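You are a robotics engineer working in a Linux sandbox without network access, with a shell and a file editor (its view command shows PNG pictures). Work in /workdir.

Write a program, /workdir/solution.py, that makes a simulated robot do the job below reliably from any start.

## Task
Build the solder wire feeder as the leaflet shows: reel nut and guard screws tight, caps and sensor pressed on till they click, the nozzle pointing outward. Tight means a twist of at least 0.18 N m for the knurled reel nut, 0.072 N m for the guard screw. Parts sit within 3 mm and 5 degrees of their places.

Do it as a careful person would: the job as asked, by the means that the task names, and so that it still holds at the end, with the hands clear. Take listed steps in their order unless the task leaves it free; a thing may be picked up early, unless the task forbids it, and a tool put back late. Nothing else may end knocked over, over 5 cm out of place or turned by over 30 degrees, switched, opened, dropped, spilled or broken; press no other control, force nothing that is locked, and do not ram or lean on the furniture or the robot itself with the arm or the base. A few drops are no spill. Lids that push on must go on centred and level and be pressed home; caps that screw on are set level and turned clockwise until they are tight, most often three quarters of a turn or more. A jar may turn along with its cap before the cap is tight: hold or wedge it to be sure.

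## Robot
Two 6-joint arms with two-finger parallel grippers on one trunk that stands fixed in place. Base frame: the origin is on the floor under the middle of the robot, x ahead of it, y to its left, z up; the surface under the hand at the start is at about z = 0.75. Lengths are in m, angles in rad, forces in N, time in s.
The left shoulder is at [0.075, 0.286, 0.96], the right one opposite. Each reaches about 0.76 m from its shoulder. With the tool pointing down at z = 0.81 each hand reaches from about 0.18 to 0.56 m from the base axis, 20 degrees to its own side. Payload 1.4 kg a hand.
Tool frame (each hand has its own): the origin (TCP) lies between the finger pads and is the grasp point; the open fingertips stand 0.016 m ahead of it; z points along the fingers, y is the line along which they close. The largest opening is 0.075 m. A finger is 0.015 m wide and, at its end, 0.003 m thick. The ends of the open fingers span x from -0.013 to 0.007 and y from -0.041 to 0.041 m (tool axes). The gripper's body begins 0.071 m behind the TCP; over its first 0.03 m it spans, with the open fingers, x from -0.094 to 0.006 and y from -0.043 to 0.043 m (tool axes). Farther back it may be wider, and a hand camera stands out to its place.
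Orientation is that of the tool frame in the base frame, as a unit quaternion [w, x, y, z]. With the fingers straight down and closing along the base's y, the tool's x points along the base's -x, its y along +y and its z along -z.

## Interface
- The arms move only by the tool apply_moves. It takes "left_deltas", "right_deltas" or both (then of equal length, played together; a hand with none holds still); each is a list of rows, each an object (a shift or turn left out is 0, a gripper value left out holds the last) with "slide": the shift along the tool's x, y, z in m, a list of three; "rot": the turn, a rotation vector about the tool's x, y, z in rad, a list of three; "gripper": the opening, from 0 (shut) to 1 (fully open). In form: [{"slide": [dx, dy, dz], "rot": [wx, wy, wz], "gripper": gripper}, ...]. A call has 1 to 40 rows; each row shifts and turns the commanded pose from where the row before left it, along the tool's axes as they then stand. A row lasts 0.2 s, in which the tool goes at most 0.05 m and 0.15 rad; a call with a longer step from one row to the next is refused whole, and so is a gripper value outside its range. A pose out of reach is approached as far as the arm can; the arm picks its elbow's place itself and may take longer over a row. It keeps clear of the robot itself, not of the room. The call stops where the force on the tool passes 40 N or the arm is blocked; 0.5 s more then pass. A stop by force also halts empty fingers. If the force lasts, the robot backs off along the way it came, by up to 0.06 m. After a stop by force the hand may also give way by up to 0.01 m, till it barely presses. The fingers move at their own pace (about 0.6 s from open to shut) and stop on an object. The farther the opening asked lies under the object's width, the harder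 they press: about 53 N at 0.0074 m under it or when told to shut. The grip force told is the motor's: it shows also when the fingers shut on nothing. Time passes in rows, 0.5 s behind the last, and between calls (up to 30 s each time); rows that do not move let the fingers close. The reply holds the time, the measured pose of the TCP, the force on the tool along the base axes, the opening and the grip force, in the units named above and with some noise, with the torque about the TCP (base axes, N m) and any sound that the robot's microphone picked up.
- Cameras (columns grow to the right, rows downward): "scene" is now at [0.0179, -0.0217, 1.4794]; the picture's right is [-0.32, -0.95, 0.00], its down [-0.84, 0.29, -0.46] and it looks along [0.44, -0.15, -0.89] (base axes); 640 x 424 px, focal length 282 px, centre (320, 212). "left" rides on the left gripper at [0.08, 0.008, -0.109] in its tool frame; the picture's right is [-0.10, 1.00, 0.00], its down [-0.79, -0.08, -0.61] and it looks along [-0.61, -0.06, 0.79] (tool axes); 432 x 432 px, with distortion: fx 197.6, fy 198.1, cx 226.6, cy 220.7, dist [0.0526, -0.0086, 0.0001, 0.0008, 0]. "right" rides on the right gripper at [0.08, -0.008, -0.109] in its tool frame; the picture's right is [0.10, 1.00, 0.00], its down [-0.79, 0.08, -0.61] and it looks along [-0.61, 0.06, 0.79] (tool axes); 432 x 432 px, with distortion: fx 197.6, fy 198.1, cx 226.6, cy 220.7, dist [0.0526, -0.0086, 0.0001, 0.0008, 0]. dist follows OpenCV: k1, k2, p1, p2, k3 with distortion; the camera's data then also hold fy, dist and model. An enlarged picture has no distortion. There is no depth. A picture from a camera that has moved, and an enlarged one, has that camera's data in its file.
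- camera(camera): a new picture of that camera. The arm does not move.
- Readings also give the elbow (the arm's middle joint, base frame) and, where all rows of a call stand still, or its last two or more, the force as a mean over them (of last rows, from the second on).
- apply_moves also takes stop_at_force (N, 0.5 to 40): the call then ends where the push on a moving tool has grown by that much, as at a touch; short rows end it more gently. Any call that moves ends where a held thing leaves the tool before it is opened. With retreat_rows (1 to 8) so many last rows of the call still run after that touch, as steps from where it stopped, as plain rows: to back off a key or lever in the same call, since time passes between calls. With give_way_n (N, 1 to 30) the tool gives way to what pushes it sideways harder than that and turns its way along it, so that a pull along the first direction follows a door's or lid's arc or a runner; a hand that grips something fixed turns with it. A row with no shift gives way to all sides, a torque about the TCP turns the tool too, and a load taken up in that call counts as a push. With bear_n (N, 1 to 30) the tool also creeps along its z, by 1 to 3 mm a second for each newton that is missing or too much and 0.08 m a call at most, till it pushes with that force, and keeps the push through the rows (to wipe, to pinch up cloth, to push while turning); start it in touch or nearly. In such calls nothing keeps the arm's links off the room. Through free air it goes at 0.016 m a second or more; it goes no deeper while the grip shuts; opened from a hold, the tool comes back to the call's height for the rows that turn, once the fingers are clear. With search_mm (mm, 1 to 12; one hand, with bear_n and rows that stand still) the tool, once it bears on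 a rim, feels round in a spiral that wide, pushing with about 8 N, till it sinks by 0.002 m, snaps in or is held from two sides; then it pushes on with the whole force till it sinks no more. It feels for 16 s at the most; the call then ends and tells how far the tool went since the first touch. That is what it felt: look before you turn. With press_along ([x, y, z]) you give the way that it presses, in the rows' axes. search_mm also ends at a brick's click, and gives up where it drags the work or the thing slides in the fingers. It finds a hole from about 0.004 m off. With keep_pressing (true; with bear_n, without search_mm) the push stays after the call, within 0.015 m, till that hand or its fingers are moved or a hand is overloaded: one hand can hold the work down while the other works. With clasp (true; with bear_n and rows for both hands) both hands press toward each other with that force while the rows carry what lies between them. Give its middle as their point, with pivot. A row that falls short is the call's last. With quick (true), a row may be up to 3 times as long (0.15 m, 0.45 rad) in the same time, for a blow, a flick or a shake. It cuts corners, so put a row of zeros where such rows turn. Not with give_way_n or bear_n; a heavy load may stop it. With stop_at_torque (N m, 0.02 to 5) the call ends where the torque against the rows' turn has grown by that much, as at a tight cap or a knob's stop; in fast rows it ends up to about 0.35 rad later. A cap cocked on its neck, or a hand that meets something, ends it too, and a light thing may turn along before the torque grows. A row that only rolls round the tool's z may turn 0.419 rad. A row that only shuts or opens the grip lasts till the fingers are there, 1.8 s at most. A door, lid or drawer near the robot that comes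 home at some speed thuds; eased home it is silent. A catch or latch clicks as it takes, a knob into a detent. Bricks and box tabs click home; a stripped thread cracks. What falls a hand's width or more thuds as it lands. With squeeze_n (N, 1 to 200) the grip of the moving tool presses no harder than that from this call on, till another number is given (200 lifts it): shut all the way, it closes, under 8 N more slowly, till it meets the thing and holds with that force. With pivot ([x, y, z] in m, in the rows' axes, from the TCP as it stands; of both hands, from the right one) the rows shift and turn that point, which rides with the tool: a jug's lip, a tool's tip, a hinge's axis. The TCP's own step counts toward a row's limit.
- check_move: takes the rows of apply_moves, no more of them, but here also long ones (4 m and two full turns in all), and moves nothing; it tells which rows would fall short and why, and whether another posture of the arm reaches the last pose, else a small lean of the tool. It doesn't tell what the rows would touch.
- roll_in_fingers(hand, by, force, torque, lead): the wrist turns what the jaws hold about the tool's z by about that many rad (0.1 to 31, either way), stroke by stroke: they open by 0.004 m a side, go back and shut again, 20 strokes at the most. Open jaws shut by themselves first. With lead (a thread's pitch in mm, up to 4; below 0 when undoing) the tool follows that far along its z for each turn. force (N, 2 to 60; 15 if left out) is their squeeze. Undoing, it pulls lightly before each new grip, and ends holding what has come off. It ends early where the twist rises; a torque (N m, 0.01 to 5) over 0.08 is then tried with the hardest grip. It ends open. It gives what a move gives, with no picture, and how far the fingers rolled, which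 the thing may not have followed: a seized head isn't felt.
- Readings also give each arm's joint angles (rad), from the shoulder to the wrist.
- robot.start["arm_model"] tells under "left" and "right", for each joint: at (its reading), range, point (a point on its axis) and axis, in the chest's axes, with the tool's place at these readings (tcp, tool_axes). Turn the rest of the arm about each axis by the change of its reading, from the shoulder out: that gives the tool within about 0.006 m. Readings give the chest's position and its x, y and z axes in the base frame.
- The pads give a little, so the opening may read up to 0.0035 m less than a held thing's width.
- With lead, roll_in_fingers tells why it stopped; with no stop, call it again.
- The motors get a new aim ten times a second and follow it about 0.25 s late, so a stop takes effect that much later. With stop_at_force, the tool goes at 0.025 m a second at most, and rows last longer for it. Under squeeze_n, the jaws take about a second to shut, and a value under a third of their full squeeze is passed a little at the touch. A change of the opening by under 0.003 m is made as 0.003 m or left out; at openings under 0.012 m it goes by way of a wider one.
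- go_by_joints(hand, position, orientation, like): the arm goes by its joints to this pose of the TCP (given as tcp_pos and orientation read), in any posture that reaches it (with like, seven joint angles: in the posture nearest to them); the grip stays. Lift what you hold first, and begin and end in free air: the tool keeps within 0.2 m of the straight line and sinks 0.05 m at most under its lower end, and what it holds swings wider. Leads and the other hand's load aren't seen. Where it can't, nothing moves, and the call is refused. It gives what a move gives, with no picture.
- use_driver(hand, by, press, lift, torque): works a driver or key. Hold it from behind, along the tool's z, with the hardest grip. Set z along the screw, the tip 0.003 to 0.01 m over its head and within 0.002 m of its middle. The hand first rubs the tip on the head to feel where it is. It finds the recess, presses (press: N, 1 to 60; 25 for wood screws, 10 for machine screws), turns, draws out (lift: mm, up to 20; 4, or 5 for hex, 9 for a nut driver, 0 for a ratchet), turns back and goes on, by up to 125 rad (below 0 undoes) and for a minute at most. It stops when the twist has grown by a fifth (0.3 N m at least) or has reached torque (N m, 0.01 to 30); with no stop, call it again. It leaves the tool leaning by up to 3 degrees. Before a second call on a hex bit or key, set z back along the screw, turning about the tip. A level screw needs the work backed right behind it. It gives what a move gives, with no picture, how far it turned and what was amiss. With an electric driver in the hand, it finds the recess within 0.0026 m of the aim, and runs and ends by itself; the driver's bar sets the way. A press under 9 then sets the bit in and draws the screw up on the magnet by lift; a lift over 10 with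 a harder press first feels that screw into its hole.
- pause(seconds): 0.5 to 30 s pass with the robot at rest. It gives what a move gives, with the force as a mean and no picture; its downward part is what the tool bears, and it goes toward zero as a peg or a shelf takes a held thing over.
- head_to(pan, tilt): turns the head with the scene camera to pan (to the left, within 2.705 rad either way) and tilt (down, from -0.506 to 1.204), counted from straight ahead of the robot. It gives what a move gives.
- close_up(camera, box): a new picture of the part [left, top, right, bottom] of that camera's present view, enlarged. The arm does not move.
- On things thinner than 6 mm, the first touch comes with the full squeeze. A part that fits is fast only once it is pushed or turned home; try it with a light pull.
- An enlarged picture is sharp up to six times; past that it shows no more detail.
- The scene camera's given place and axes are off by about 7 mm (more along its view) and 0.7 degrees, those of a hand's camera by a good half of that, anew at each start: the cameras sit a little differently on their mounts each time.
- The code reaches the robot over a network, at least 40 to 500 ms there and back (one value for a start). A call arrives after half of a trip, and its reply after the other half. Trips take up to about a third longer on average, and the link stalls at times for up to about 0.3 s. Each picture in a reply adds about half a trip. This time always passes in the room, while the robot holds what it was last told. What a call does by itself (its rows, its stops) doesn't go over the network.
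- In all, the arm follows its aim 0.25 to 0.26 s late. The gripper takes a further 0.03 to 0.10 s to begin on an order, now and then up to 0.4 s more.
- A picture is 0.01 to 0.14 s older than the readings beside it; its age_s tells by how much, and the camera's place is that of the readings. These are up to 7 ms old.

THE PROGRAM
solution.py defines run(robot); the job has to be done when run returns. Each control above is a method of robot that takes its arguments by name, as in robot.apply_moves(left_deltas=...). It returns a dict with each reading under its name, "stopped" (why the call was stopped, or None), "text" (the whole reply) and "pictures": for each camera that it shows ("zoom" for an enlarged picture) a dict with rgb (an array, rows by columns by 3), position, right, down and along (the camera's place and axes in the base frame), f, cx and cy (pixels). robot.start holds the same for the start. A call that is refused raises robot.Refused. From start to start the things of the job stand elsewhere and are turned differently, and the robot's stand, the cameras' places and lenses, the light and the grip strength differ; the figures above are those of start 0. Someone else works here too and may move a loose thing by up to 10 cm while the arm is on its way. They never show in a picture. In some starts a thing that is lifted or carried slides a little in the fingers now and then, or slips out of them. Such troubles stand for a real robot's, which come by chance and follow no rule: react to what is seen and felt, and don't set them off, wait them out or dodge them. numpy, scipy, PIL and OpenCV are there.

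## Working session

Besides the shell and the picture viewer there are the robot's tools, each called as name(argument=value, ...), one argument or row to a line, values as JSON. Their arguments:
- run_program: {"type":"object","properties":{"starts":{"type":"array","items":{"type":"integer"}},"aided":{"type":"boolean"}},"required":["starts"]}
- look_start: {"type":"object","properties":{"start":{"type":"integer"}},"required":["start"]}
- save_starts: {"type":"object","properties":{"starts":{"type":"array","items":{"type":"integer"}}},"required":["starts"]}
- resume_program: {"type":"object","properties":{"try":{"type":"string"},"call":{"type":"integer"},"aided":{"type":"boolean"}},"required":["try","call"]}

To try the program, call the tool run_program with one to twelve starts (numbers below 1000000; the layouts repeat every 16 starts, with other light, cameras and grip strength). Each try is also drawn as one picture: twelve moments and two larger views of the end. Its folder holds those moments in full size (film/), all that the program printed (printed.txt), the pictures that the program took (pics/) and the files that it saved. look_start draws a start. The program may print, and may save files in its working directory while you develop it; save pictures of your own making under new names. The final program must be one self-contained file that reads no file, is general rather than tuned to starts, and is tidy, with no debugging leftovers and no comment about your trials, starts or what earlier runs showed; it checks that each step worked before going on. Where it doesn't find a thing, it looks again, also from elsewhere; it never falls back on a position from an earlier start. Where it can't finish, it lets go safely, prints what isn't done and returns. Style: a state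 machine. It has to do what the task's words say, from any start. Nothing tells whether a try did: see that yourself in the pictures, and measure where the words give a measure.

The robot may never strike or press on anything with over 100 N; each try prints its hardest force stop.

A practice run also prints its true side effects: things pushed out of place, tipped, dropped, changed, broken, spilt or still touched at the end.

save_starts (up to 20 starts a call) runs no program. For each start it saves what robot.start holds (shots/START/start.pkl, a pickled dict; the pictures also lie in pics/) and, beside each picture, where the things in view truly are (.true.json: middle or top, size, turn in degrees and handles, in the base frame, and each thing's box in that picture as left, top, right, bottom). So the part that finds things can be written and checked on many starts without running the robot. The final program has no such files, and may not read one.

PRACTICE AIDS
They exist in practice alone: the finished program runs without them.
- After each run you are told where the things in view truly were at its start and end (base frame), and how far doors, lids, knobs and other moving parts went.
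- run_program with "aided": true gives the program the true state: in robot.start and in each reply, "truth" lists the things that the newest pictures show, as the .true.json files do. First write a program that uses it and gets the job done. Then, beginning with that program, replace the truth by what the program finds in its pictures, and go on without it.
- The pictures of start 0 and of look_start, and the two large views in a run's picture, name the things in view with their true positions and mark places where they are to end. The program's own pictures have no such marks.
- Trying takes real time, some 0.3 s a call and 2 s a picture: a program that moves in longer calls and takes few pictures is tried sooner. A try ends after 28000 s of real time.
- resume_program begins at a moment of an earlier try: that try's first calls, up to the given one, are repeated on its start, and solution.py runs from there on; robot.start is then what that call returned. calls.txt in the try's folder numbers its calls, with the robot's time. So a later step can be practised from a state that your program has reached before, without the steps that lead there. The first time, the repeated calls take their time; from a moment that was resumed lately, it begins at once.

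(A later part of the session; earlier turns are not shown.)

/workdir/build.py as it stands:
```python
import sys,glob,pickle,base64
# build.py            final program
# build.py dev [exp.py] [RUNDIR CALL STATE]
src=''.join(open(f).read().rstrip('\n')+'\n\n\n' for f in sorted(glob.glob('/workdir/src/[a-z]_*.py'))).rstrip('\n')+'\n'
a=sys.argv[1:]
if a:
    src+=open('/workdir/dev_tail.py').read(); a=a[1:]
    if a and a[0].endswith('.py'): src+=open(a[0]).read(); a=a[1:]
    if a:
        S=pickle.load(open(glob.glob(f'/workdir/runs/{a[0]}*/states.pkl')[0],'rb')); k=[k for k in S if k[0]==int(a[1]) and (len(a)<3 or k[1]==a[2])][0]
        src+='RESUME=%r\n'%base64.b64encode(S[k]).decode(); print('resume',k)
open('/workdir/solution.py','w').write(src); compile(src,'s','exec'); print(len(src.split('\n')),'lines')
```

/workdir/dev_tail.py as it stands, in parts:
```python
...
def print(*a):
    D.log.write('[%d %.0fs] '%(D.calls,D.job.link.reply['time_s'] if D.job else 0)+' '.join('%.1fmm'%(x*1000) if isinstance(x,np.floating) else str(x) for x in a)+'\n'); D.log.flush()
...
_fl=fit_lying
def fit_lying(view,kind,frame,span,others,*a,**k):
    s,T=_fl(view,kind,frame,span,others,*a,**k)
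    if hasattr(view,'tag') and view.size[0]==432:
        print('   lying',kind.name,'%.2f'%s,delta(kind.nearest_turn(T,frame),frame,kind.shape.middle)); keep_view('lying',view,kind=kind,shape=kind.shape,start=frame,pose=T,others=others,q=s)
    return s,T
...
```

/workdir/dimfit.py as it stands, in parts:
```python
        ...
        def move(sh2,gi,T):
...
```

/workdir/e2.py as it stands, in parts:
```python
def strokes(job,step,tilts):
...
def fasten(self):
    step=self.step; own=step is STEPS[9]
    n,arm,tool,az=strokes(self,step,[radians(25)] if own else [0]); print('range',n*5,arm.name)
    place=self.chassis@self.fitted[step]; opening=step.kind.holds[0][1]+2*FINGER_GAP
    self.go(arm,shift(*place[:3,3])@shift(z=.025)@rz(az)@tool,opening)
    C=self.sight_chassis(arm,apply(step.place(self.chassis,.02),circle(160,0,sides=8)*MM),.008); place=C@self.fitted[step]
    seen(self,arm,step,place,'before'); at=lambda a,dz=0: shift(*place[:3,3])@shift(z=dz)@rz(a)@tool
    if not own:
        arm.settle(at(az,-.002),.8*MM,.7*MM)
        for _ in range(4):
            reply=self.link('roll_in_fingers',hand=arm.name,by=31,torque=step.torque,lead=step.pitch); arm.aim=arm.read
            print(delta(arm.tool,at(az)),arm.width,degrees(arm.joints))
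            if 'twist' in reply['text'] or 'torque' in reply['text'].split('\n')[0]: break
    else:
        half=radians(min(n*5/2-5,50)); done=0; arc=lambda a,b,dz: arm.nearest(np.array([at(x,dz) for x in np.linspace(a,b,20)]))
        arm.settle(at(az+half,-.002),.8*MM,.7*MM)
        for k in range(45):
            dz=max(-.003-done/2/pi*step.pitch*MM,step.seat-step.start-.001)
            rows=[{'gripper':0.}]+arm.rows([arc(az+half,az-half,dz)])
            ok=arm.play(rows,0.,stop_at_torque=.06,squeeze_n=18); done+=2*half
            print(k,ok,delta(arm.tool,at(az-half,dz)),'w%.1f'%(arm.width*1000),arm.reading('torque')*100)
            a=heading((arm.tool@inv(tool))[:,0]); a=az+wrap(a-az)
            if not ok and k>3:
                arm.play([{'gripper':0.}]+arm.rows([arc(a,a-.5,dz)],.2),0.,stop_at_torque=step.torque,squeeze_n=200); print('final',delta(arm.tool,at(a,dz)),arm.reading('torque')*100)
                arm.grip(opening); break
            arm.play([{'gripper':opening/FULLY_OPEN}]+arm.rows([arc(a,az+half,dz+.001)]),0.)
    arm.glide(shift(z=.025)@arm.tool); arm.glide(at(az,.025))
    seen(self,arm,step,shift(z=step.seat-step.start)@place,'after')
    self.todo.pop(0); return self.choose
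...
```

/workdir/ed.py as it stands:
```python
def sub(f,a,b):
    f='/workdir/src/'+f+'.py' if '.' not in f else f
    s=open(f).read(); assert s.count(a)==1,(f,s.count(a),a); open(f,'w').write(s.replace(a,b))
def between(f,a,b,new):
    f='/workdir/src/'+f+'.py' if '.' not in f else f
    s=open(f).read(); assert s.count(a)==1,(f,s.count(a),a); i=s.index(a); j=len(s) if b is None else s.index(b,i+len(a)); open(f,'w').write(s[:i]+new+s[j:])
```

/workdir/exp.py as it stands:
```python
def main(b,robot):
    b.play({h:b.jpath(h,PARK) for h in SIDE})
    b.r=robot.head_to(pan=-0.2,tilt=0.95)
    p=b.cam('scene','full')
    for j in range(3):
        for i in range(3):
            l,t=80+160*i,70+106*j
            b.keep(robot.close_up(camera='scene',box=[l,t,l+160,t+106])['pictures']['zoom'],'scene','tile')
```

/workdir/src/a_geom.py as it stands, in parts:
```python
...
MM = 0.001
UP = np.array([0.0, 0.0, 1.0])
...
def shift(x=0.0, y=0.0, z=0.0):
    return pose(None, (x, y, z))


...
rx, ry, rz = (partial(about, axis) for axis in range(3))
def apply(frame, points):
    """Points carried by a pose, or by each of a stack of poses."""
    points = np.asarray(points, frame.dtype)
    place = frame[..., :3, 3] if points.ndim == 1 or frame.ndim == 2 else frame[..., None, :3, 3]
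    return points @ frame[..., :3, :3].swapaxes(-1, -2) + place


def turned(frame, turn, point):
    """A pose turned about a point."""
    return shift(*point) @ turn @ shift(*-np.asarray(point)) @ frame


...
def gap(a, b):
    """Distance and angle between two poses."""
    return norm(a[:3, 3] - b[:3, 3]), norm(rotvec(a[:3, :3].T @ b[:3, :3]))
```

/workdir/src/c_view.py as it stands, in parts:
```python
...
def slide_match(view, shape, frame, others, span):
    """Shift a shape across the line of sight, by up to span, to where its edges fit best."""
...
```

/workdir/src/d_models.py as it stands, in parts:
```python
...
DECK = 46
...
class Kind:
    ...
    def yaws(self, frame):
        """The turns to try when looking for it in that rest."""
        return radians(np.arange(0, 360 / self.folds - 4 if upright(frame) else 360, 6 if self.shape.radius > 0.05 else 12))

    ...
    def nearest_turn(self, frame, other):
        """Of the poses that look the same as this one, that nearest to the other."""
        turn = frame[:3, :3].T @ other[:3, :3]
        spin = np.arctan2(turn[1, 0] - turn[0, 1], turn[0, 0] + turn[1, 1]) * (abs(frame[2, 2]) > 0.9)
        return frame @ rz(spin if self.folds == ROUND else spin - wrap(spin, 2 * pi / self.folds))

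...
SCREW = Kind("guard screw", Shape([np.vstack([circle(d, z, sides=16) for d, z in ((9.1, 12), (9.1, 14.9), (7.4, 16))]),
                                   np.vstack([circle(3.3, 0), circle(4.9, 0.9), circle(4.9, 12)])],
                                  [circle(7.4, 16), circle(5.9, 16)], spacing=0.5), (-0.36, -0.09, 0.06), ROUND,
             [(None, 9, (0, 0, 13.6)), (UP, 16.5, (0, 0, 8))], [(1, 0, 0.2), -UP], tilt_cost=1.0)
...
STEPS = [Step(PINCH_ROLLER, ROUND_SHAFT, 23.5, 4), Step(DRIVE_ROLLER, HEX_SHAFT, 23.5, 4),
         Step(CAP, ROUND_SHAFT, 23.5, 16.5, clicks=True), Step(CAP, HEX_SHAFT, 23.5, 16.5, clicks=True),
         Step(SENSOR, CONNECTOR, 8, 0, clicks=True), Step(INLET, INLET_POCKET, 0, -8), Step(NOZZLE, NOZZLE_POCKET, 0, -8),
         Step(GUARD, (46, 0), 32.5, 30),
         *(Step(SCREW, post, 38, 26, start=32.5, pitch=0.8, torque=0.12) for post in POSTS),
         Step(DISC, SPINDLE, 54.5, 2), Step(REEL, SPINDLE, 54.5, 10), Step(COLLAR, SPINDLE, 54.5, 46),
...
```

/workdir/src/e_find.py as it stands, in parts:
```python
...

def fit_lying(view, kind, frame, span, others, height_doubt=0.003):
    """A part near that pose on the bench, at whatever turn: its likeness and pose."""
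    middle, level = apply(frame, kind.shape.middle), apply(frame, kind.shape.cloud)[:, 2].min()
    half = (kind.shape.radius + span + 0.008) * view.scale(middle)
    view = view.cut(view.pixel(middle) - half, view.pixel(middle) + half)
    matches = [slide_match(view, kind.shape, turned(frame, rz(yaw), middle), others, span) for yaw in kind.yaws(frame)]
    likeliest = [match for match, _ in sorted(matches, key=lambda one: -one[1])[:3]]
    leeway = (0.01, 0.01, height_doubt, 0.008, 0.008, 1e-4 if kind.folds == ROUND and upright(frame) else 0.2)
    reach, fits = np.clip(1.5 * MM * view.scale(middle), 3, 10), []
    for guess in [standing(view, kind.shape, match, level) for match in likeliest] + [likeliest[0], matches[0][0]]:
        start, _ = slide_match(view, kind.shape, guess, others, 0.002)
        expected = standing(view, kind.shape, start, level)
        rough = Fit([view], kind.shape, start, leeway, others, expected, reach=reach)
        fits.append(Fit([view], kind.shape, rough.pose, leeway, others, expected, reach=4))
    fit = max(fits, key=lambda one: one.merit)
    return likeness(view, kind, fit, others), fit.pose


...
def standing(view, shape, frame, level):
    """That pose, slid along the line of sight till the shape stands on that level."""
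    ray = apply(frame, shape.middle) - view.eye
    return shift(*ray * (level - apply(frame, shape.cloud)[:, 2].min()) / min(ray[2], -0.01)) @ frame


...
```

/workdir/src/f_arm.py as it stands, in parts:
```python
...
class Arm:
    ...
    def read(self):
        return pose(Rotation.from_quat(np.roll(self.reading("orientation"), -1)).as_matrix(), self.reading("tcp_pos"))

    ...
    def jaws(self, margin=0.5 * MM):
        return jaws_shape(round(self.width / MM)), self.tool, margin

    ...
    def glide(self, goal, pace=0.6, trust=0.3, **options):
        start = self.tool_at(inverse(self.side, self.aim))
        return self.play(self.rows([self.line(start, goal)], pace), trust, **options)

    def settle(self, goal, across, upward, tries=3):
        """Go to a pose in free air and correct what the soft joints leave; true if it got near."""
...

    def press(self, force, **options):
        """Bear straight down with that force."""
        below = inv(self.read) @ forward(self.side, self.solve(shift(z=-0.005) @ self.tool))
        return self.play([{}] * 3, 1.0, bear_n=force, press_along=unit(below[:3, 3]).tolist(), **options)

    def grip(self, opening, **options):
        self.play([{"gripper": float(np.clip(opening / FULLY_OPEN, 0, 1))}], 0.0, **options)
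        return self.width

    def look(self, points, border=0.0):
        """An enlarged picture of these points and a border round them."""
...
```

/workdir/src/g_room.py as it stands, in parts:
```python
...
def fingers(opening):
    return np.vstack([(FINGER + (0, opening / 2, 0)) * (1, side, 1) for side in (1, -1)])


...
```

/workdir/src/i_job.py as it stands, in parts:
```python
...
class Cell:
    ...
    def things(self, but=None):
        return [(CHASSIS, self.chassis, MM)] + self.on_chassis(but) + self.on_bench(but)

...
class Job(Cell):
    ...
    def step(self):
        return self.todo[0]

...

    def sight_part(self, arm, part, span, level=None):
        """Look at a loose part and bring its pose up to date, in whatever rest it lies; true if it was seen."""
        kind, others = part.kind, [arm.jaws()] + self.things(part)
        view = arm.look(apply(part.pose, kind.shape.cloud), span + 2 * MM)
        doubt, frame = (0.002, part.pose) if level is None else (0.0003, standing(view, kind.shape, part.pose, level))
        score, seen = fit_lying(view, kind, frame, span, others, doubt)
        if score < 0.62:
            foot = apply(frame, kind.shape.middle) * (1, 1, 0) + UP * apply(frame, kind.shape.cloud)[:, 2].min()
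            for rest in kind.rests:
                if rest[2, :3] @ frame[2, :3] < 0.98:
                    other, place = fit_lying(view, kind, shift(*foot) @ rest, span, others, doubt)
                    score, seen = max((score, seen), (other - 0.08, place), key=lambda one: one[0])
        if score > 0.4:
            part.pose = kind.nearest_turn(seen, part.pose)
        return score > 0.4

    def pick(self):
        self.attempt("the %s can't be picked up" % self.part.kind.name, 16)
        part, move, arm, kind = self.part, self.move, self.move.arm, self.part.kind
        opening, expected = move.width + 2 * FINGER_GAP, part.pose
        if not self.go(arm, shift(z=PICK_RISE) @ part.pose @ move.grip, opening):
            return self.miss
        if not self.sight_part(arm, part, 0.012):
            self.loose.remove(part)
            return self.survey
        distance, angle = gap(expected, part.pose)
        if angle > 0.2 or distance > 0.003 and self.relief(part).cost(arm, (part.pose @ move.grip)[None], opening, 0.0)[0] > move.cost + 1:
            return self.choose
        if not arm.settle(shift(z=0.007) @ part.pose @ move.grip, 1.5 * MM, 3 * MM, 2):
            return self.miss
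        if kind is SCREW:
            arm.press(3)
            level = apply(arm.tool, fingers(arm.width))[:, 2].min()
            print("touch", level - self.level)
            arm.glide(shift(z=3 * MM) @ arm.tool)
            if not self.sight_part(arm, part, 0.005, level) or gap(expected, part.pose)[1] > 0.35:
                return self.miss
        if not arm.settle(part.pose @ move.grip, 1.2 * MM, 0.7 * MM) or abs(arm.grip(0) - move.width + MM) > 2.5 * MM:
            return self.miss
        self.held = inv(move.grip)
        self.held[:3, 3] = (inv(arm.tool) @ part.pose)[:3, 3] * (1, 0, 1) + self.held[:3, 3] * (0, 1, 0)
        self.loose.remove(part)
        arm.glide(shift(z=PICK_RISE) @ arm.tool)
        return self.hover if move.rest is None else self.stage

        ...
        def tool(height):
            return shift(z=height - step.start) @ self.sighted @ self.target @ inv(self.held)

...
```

View /workdir/tmp/a.png

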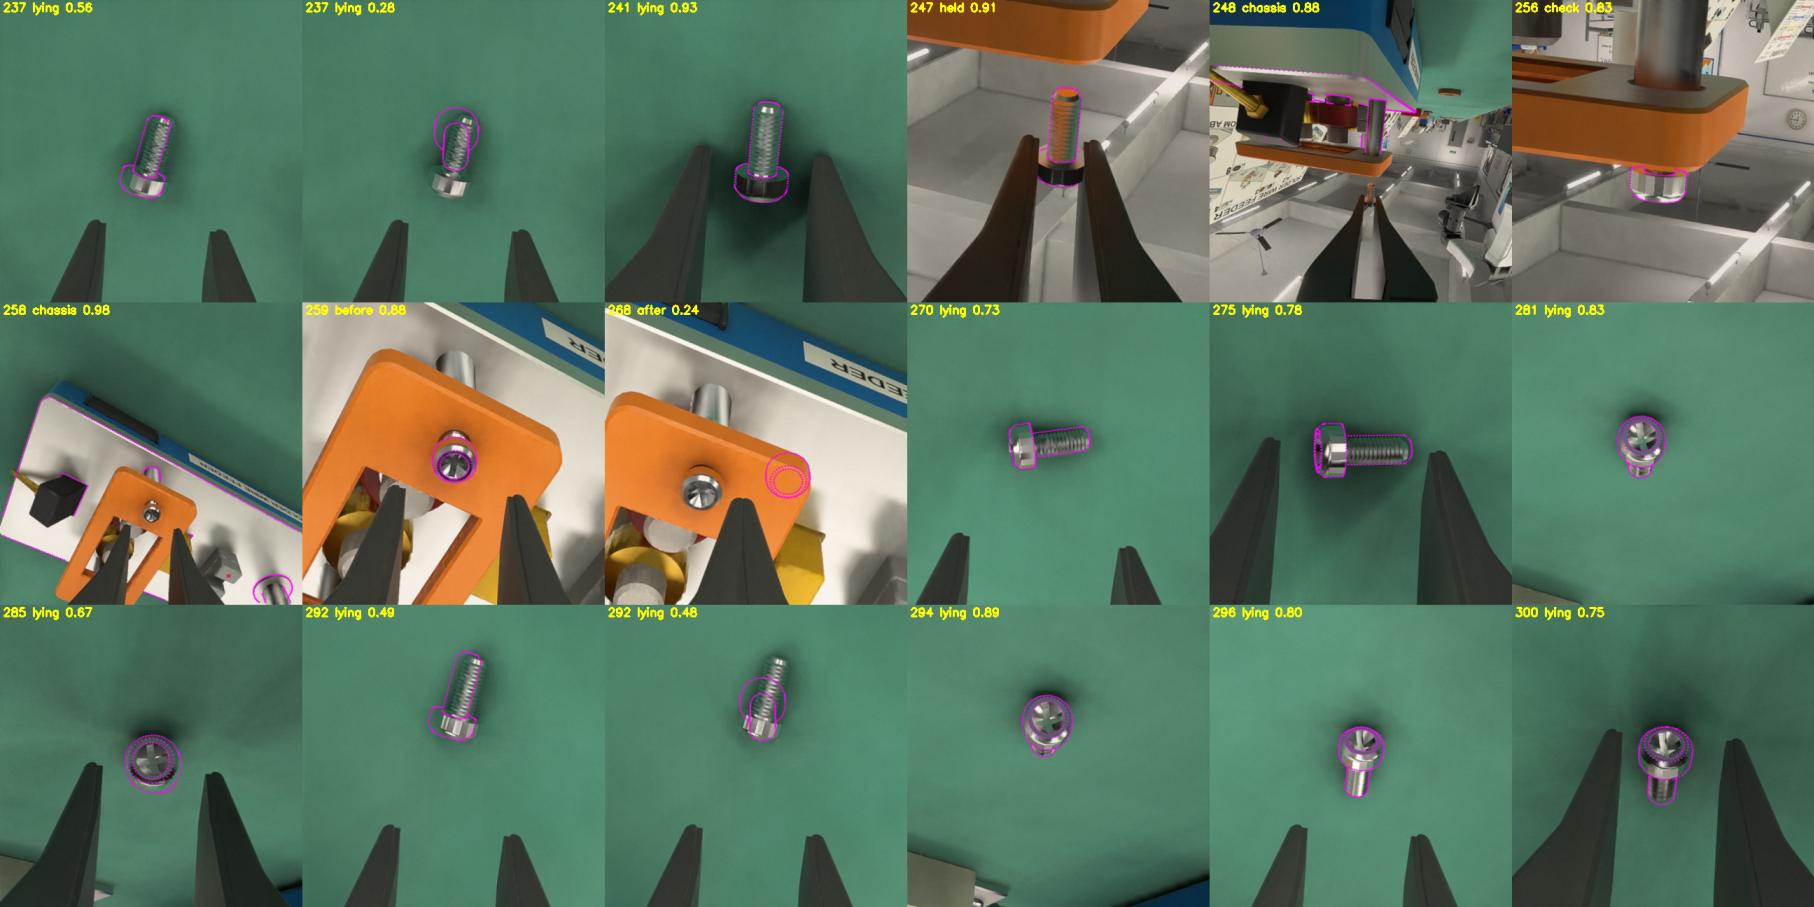

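```bash
cd /workdir; export OMP_NUM_THREADS=1 OPENBLAS_NUM_THREADS=1
python - <<'E'
from ed import *
sub('d_models','38, 26, start=32.5,','38, 26, start=30,')
sub('e_find','others, height_doubt=0.003):','others, height_doubt=0.003, yaws=None):')
sub('e_find','''    matches = [slide_match(view, kind.shape, turned(frame, rz(yaw), middle), others, span) for yaw in kind.yaws(frame)]
''','''    matches = [slide_match(view, kind.shape, turned(frame, rz(yaw), middle), others, span)
               for yaw in (kind.yaws(frame) if yaws is None else yaws)]
''')
sub('f_arm','''    def press(self''','''    def touch_down(self, goal):
        """Go to a pose and on down till something holds the hand up; true if it does."""
        for depth in (2, 4.5, 7, 9.5, 12):
            self.glide(shift(z=-depth * MM) @ goal, 0.1, 0.0)
            if self.tool[2, 3] - goal[2, 3] + depth * MM > 3.2 * MM:
                return True
        return False

    def press(self''')
between('i_job','    def sight_part','    def pick','''    def sight_part(self, arm, part, span):
        """Look at a loose part and bring its pose up to date, in whatever rest it lies; true if it was seen."""
        kind, frame, others = part.kind, part.pose, [arm.jaws()] + self.things(part)
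        view = arm.look(apply(frame, kind.shape.cloud), span + 2 * MM)
        score, seen = fit_lying(view, kind, frame, span, others, 0.002)
        foot = apply(frame, kind.shape.middle) * (1, 1, 0) + UP * apply(frame, kind.shape.cloud)[:, 2].min()
        for rest in kind.rests:
            if score < 0.62 and rest[2, :3] @ frame[2, :3] < 0.98:
                other, place = fit_lying(view, kind, shift(*foot) @ rest, span, others, 0.002)
                score, seen = max((score, seen), (other - 0.1, place), key=lambda one: one[0])
        if score > 0.4:
            part.pose = kind.nearest_turn(seen, frame)
        return score > 0.4

    def feel_for(self, arm, part, grip):
        """Rest the fingertips on the bench beside a low part and, knowing the level, see exactly where it lies."""
        kind = part.kind
        if not arm.touch_down(part.pose @ grip):
            return False
        level = apply(arm.tool, fingers(arm.width))[:, 2].min()
        print("touch", level - self.level)
        view = arm.look(apply(part.pose, kind.shape.cloud), 0.008)
        score, seen = fit_lying(view, kind, standing(view, kind.shape, part.pose, level), 0.005,
                                [arm.jaws()] + self.things(part), 0.0003, yaws=[0])
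        if score < 0.4:
            return False
        part.pose = seen
        distance, angle = gap(arm.tool, shift(z=arm.tool[2, 3] - (seen @ grip)[2, 3]) @ seen @ grip)
        if distance > 1.3 * MM or angle > 0.12:
            arm.glide(shift(z=3 * MM) @ arm.tool)
            arm.settle(shift(z=2.5 * MM) @ seen @ grip, MM, 2 * MM)
        return arm.glide(shift(z=-2 * MM) @ seen @ grip, 0.1, 0.0)

''')
between('i_job','        if kind is SCREW:','            return self.miss\n        self.held','''        there = self.feel_for(arm, part, move.grip) if kind is SCREW else arm.settle(part.pose @ move.grip, 1.2 * MM, 0.7 * MM)
        if not there or abs(arm.grip(0) - move.width + MM) > 2.5 * MM:
''')
sub('dev_tail.py',"def fit_lying(view,kind,frame,span,others,*a,**k):","def fit_lying(view,kind,frame,span,others,*a,**k):")
E
python - <<'E'
s=open('e2.py').read()
s=s.replace("own=step is STEPS[9]","own=True; self.fitted[step][2,3]=step.start+DECK*MM").replace("[radians(25)] if own else [0]","[radians(25)] if step is STEPS[9] else [0]").replace("min(n*5/2-5,50)","min(n*5/2-5,65)").replace("-.003-done","-.002-done")
open('e2.py','w').write(s)
E
python build.py dev e2.py 016 256 fasten
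```

```text
resume (256, 'fasten')
1790 lines
```

resume_program(
  try="runs/016_start13",
  call=256,
)

```text
start 13: the program ran to its end; ended at 743 s after 40 calls; force stops 0; side effects: none; picture: runs/017_start13/film.png
truly, at the start (base frame, m): feeder chassis middle [0.388, -0.169, 0.806], turned -96.0 degrees; brake disc middle [0.325, 0.115, 0.754], turned -39.0 degrees; solder wire reel middle [0.223, -0.11, 0.768], turned 26.0 degrees; reel collar middle [0.491, -0.037, 0.755], turned 92.0 degrees; drive roller middle [0.49, -0.184, 0.756], turned -105.0 degrees; pinch roller middle [0.249, -0.193, 0.756], turned 131.0 degrees; inlet guide middle [0.239, 0.004, 0.764], turned 69.0 degrees; outlet nozzle middle [0.238, 0.158, 0.764], turned -115.0 degrees; roller guard middle [0.341, -0.512, 0.754], turned -5.0 degrees; knurled reel nut middle [0.435, 0.06, 0.757], turned -168.0 degrees; roller cap middle [0.363, -0.315, 0.755], turned -171.0 degrees; roller cap middle [0.281, -0.328, 0.755], turned 103.0 degrees; wire sensor middle [0.332, 0.191, 0.758], turned 78.0 degrees; guard screw middle [0.374, 0.018, 0.753], turned 128.0 degrees; guard screw middle [0.314, -0.371, 0.753], turned 82.0 degrees; electric cross screwdriver middle [0.514, -0.37, 0.909], turned -90.0 degrees
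truly, at the end (base frame, m): feeder chassis middle [0.388, -0.169, 0.806], turned -96.0 degrees; brake disc middle [0.325, 0.115, 0.754], turned -39.0 degrees; solder wire reel middle [0.223, -0.11, 0.768], turned 26.0 degrees; reel collar middle [0.491, -0.037, 0.755], turned 92.0 degrees; drive roller middle [0.395, -0.216, 0.806], turned -36.0 degrees; pinch roller middle [0.371, -0.213, 0.806], turned 79.0 degrees; inlet guide middle [0.387, -0.179, 0.802], turned 84.0 degrees; outlet nozzle middle [0.378, -0.267, 0.8], turned -96.0 degrees; roller guard middle [0.383, -0.214, 0.83], turned 84.0 degrees; knurled reel nut middle [0.435, 0.06, 0.757], turned -168.0 degrees; roller cap middle [0.371, -0.213, 0.817], turned -99.0 degrees; roller cap middle [0.395, -0.216, 0.817], turned 111.0 degrees; wire sensor middle [0.39, -0.145, 0.808], turned 83.0 degrees; guard screw middle [0.347, -0.211, 0.831], turned 10.0 degrees; guard screw middle [0.314, -0.371, 0.753], turned 82.0 degrees; way bar (green end pushed in: it drives in; red: o middle [0.509, -0.37, 0.858], slid to 0.005 (shut -0.005, open 0.005)
truly, parts that move: way bar (green end pushed in: it drives in; red: o slides from -5 (shut) to 5 (open) mm: 5 at the start, 5 to 5 on the way, 5 at the end
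ERROR Stuck("the guard screw can't be reached")
left 5 calls 296 sim 742s real 916s
```

```bash
cd /workdir && ls && wc -l src/*.py && cat runs/017_start13/log.txt | tail -120
```

```text
build.py
dev_tail.py
dimfit.py
dv.py
e1.py
e2.py
ed.py
exp.py
kin0.py
mont.py
ortho.py
pics
runs
shots
show.py
solution.py
src
start0
t1.py
t10.py
t11.py
t12.py
t13.py
t14.py
t15.py
t16.py
t17.py
t18.py
t2.py
t20.py
t21.py
t22.py
t23.py
t24.py
t25.py
t3.py
t4.py
t5.py
t6.py
t7.py
t8.py
t9.py
tmp
truth.py
   94 src/a_geom.py
   96 src/b_shape.py
   99 src/base0.py
  213 src/c_view.py
  184 src/d_models.py
  147 src/e_find.py
  260 src/f_arm.py
  126 src/g_room.py
  144 src/h_plan.py
  366 src/i_job.py
 1729 total
[256 455s] FASTEN 
[256 455s] range 245 right
[258 460s]    chassis right 0.99 1024 [-0.6  0.9 -0.8] [ 0.1 -0.4  0.2]
[259 460s]    before 0.89 [ 1.5  0.6 -0.4] [-0.1  0.2 -0. ]
[262 468s]    settle 3 True [-0.8 -0.4  0.4] [-0.1  0.2 -0.3]
[263 480s] 0 True [-1.   0.2 -0.1] [0.1 0.4 1.2] w7.8 [-7. -6.  0.]
[265 499s] 1 True [-0.6 -0.1  0.3] [0.1 0.3 1. ] w7.8 [ 1. -2.  3.]
[267 518s] 2 True [-0.1 -0.6  0.2] [-0.   0.3  1. ] w7.9 [-1. -8.  4.]
[269 537s] 3 True [-0.1 -1.   0.6] [0.3 0.1 0.4] w7.8 [-3.  4. -2.]
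[271 555s] 4 True [-0.5 -0.   1. ] [0.  0.1 0.4] w7.8 [ 0. -6.  5.]
[273 574s] 5 True [-1. -0.  1.] [0.4 0.5 0.5] w7.9 [ 5. -5.  2.]
[275 593s] 6 True [-0.7 -0.6  1.4] [0.4 0.3 0.1] w7.9 [-3. -2.  3.]
[277 612s] 7 True [-1.  -0.3  1.8] [ 0.4  0.5 -0.2] w7.8 [-2. -4.  4.]
[279 632s] 8 True [-0.9  0.3  2. ] [ 0.4  0.5 -0.5] w7.9 [ 2. -8.  1.]
[281 651s] 9 True [-1.  -0.1  2.2] [ 0.6  0.7 -0.4] w7.8 [-8. -5.  6.]
[283 671s] 10 True [-1.2  0.3  2.3] [ 0.6  0.4 -0.5] w7.8 [-11.   6.   8.]
[285 691s] 11 True [-1.  -0.2  2.3] [ 0.9  0.7 -0.9] w7.9 [-7. -2.  2.]
[287 708s] 12 True [-2.2  0.6  2.4] [ 1.1  1.1 -0.9] w8.1 [-5. -5.  3.]
[289 725s] 13 True [-2.1  0.8  2.5] [ 1.2  1.2 -0.7] w7.9 [-9.  0.  3.]
[291 733s]    apply_moves {'stop_at_torque': 0.06, 'squeeze_n': 18} -> stopped in row 4 (right hand): the held thing left the tool; the commanded pose is now the measured one stopped in row 4 (right hand): the held thing left the tool; the commanded pose is now the measured one
[291 733s] 14 False [ -3.5 -11.9   3.9] [ -0.7   3.8 118.4] w0.0 [-5.  2.  0.]
[292 737s] final [-7.  -7.1  2.7] [ -2.3   1.  -28. ] [-5. -8.  4.]
[296 742s]    after 0.90 [ 2.3 -0.4 -0.9] [-0.   0.1  0. ]
[296 742s] CHOOSE 
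[296 742s] Traceback (most recent call last):
  File "solution.py", line 1734, in run
    state=job.advance(state) if hasattr(job,'advance') else state()
                                                            ~~~~~^^
  File "solution.py", line 1473, in choose
    raise Stuck("the %s can't be reached" % step.kind.name)
<run_path>.Stuck: the guard screw can't be reached
```

```bash
cd /workdir && cat src/a_geom.py src/b_shape.py
```

```text
from collections import Counter
from copy import copy
from functools import cached_property, lru_cache, partial
from itertools import product

import cv2
import numpy as np
from numpy import cos, degrees, pi, radians, sin
from numpy.linalg import inv, norm
from scipy.spatial import ConvexHull
from scipy.spatial.transform import Rotation

MM = 0.001
UP = np.array([0.0, 0.0, 1.0])


# ---------------------------------------------------------------- poses

def rot(vector):
    return cv2.Rodrigues(np.asarray(vector, float))[0]


def rotvec(matrix):
    return Rotation.from_matrix(matrix[:3, :3]).as_rotvec()


def pose(turn=None, place=(0, 0, 0)):
    out = np.eye(4)
    out[:3, 3] = place
    if turn is not None:
        out[:3, :3] = turn
    return out


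def shift(x=0.0, y=0.0, z=0.0):
    return pose(None, (x, y, z))


def about(axis, angle):
    """A turn about axis 0, 1 or 2; an array of angles gives a stack of poses."""
    out = np.zeros(np.shape(angle) + (4, 4)) + np.eye(4)
    i, j = (axis + 1) % 3, (axis + 2) % 3
    out[..., i, i] = out[..., j, j] = cos(angle)
    out[..., j, i], out[..., i, j] = sin(angle), -sin(angle)
    return out


rx, ry, rz = (partial(about, axis) for axis in range(3))


def apply(frame, points):
    """Points carried by a pose, or by each of a stack of poses."""
    points = np.asarray(points, frame.dtype)
    place = frame[..., :3, 3] if points.ndim == 1 or frame.ndim == 2 else frame[..., None, :3, 3]
    return points @ frame[..., :3, :3].swapaxes(-1, -2) + place


def turned(frame, turn, point):
    """A pose turned about a point."""
    return shift(*point) @ turn @ shift(*-np.asarray(point)) @ frame


def unit(vector):
    return vector / (norm(vector, axis=-1, keepdims=True) + 1e-12)


def wrap(angle, period=2 * pi):
    return (angle + period / 2) % period - period / 2


def heading(vector):
    return np.arctan2(vector[..., 1], vector[..., 0])


def angle_between(a, b):
    return np.arccos(np.clip(unit(a) @ unit(b), -1, 1))


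def turn_onto(a, b):
    """The least rotation that takes direction a to direction b."""
    axis = np.cross(a, b)
    return rot((unit(axis) if axis.any() else unit(np.cross(a, (1, 0, 0)))) * angle_between(a, b))


def blend(a, b, share):
    turn = a[:3, :3] @ rot(share * rotvec(a[:3, :3].T @ b[:3, :3]))
    return pose(turn, a[:3, 3] + share * (b[:3, 3] - a[:3, 3]))


def gap(a, b):
    """Distance and angle between two poses."""
    return norm(a[:3, 3] - b[:3, 3]), norm(rotvec(a[:3, :3].T @ b[:3, :3]))


# ---------------------------------------------------------------- shapes

def circle(diameter, z, at=(0, 0), sides=36):
    a = np.arange(sides) * 2 * pi / sides
    return np.c_[at[0] + diameter / 2 * cos(a), at[1] + diameter / 2 * sin(a), z + 0 * a]


def rectangle(length, width, z, at=(0, 0), corner=0.0):
    points = []
    for k, (sx, sy) in enumerate(((1, 1), (-1, 1), (-1, -1), (1, -1))):
        for a in (k + np.linspace(0, 1, 4 if corner > 1.5 else 2 if corner else 1)) * pi / 2:
            points.append((at[0] + sx * (length / 2 - corner) + corner * cos(a),
                           at[1] + sy * (width / 2 - corner) + corner * sin(a), z))
    return np.array(points)


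def cylinder(diameter, low, high, at=(0, 0), bevel=0.0, sides=36):
    rings = [(diameter - 2 * bevel, low), (diameter, low + bevel),
             (diameter, high - bevel), (diameter - 2 * bevel, high)]
    return np.vstack([circle(d, z, at, sides) for d, z in rings])


def block(length, width, low, high, at=(0, 0), bevel=0.0, corner=0.0):
    rings = [(bevel, low), (0, low + bevel), (0, high - bevel), (bevel, high)]
    return np.vstack([rectangle(length - 2 * b, width - 2 * b, z, at, max(corner - b, 0))
                      for b, z in rings])


class Shape:
    """Convex solids and anticlockwise lines on their faces, given in mm, kept as points along edges.

    The first few solids may be bevelled boxes, whose edges show faintly between two faces as well."""

    def __init__(self, solids, marks=(), hidden=(), spacing=1.0, boxes=0):
        self.planes, self.corners, samples = [], [], []
        for owner, points in enumerate(list(solids) + list(hidden)):
            hull = ConvexHull(np.unique(np.round(points, 4), axis=0) * MM)
            self.planes.append(np.unique(np.round(hull.equations, 6), axis=0))
            self.corners.append(hull.points[hull.vertices])
            if owner >= len(solids):
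                continue
            for face, others in enumerate(hull.neighbors):
                for k, other in enumerate(others):
                    one, two = hull.equations[[face, other], :3]
                    if other > face and one @ two < 0.9999:
                        ends = hull.points[np.delete(hull.simplices[face], k)]
                        for inner in (False, True)[:1 + (owner < boxes)]:
                            samples += self.along(*ends, one, two, owner, spacing, inner)
        for line in marks:
            following = np.roll(line, -1, axis=0)
            face = unit(np.cross(line, following).sum(0))
            for a, b in zip(line * MM, following * MM):
                samples += self.along(a, b, face, face, -1, spacing, True)
        (self.point, self.tangent, self.face, self.other_face,
         self.owner, self.length, self.inner) = map(np.array, zip(*samples))
        self.cloud = np.vstack(self.corners)
        self.low, self.high = self.cloud.min(0), self.cloud.max(0)
        self.radius = norm(self.high - self.low) / 2
        self.middle = (self.low + self.high) / 2

    @staticmethod
    def along(a, b, face, other_face, owner, spacing, inner):
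        count = max(1, round(norm(b - a) / (spacing * MM)))
        length = norm(b - a) / count * (0.2 if inner and owner >= 0 else 1)
        return [(a + (b - a) * (k + 0.5) / count, unit(b - a), face, other_face, owner, length, inner)
                for k in range(count)]

    def keep(self, chosen):
        for name in ("point", "tangent", "face", "other_face", "owner", "length", "inner"):
            setattr(self, name, getattr(self, name)[chosen])

    def hides(self, eye, points, margin=0.0, owner=None):
        """Which points lie behind this shape as seen from the eye, all in the shape's frame."""
        hidden = np.zeros(len(points), bool)
        ray = eye - points
        if not (norm(np.cross(unit(ray), self.middle - points), axis=1) < self.radius + 2 * margin).any():
            return hidden
        for k, planes in enumerate(self.planes):
            start = points @ planes[:, :3].T + planes[:, 3] - margin
            rate = ray @ planes[:, :3].T
            cross = -start / np.where(abs(rate) < 1e-12, 1e-12, rate)
            enter = np.where(rate < 0, cross, 0).max(1).clip(0.004)
            leave = np.where(rate >= 0, cross, 1).min(1)
            hidden |= (enter < leave) & (True if owner is None else owner != k)
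        return hidden

    def edges(self, eye):
        """Indices of the points on outlines and marks that the eye sees."""
        ray = unit(eye - self.point)
        one, two = (ray * self.face).sum(1), (ray * self.other_face).sum(1)
        index = np.flatnonzero(np.where(self.inner, np.minimum(one, two) > 0.15, one * two < 0))
        return index[~self.hides(eye, self.point[index], owner=self.owner[index])]

    def juts_into(self, points):
        """Whether any solid but the first comes within 0.8 mm of one of these points."""
        return any(((points @ p[:, :3].T + p[:, 3]).max(1) < 0.8 * MM).any() for p in self.planes[1:])
```

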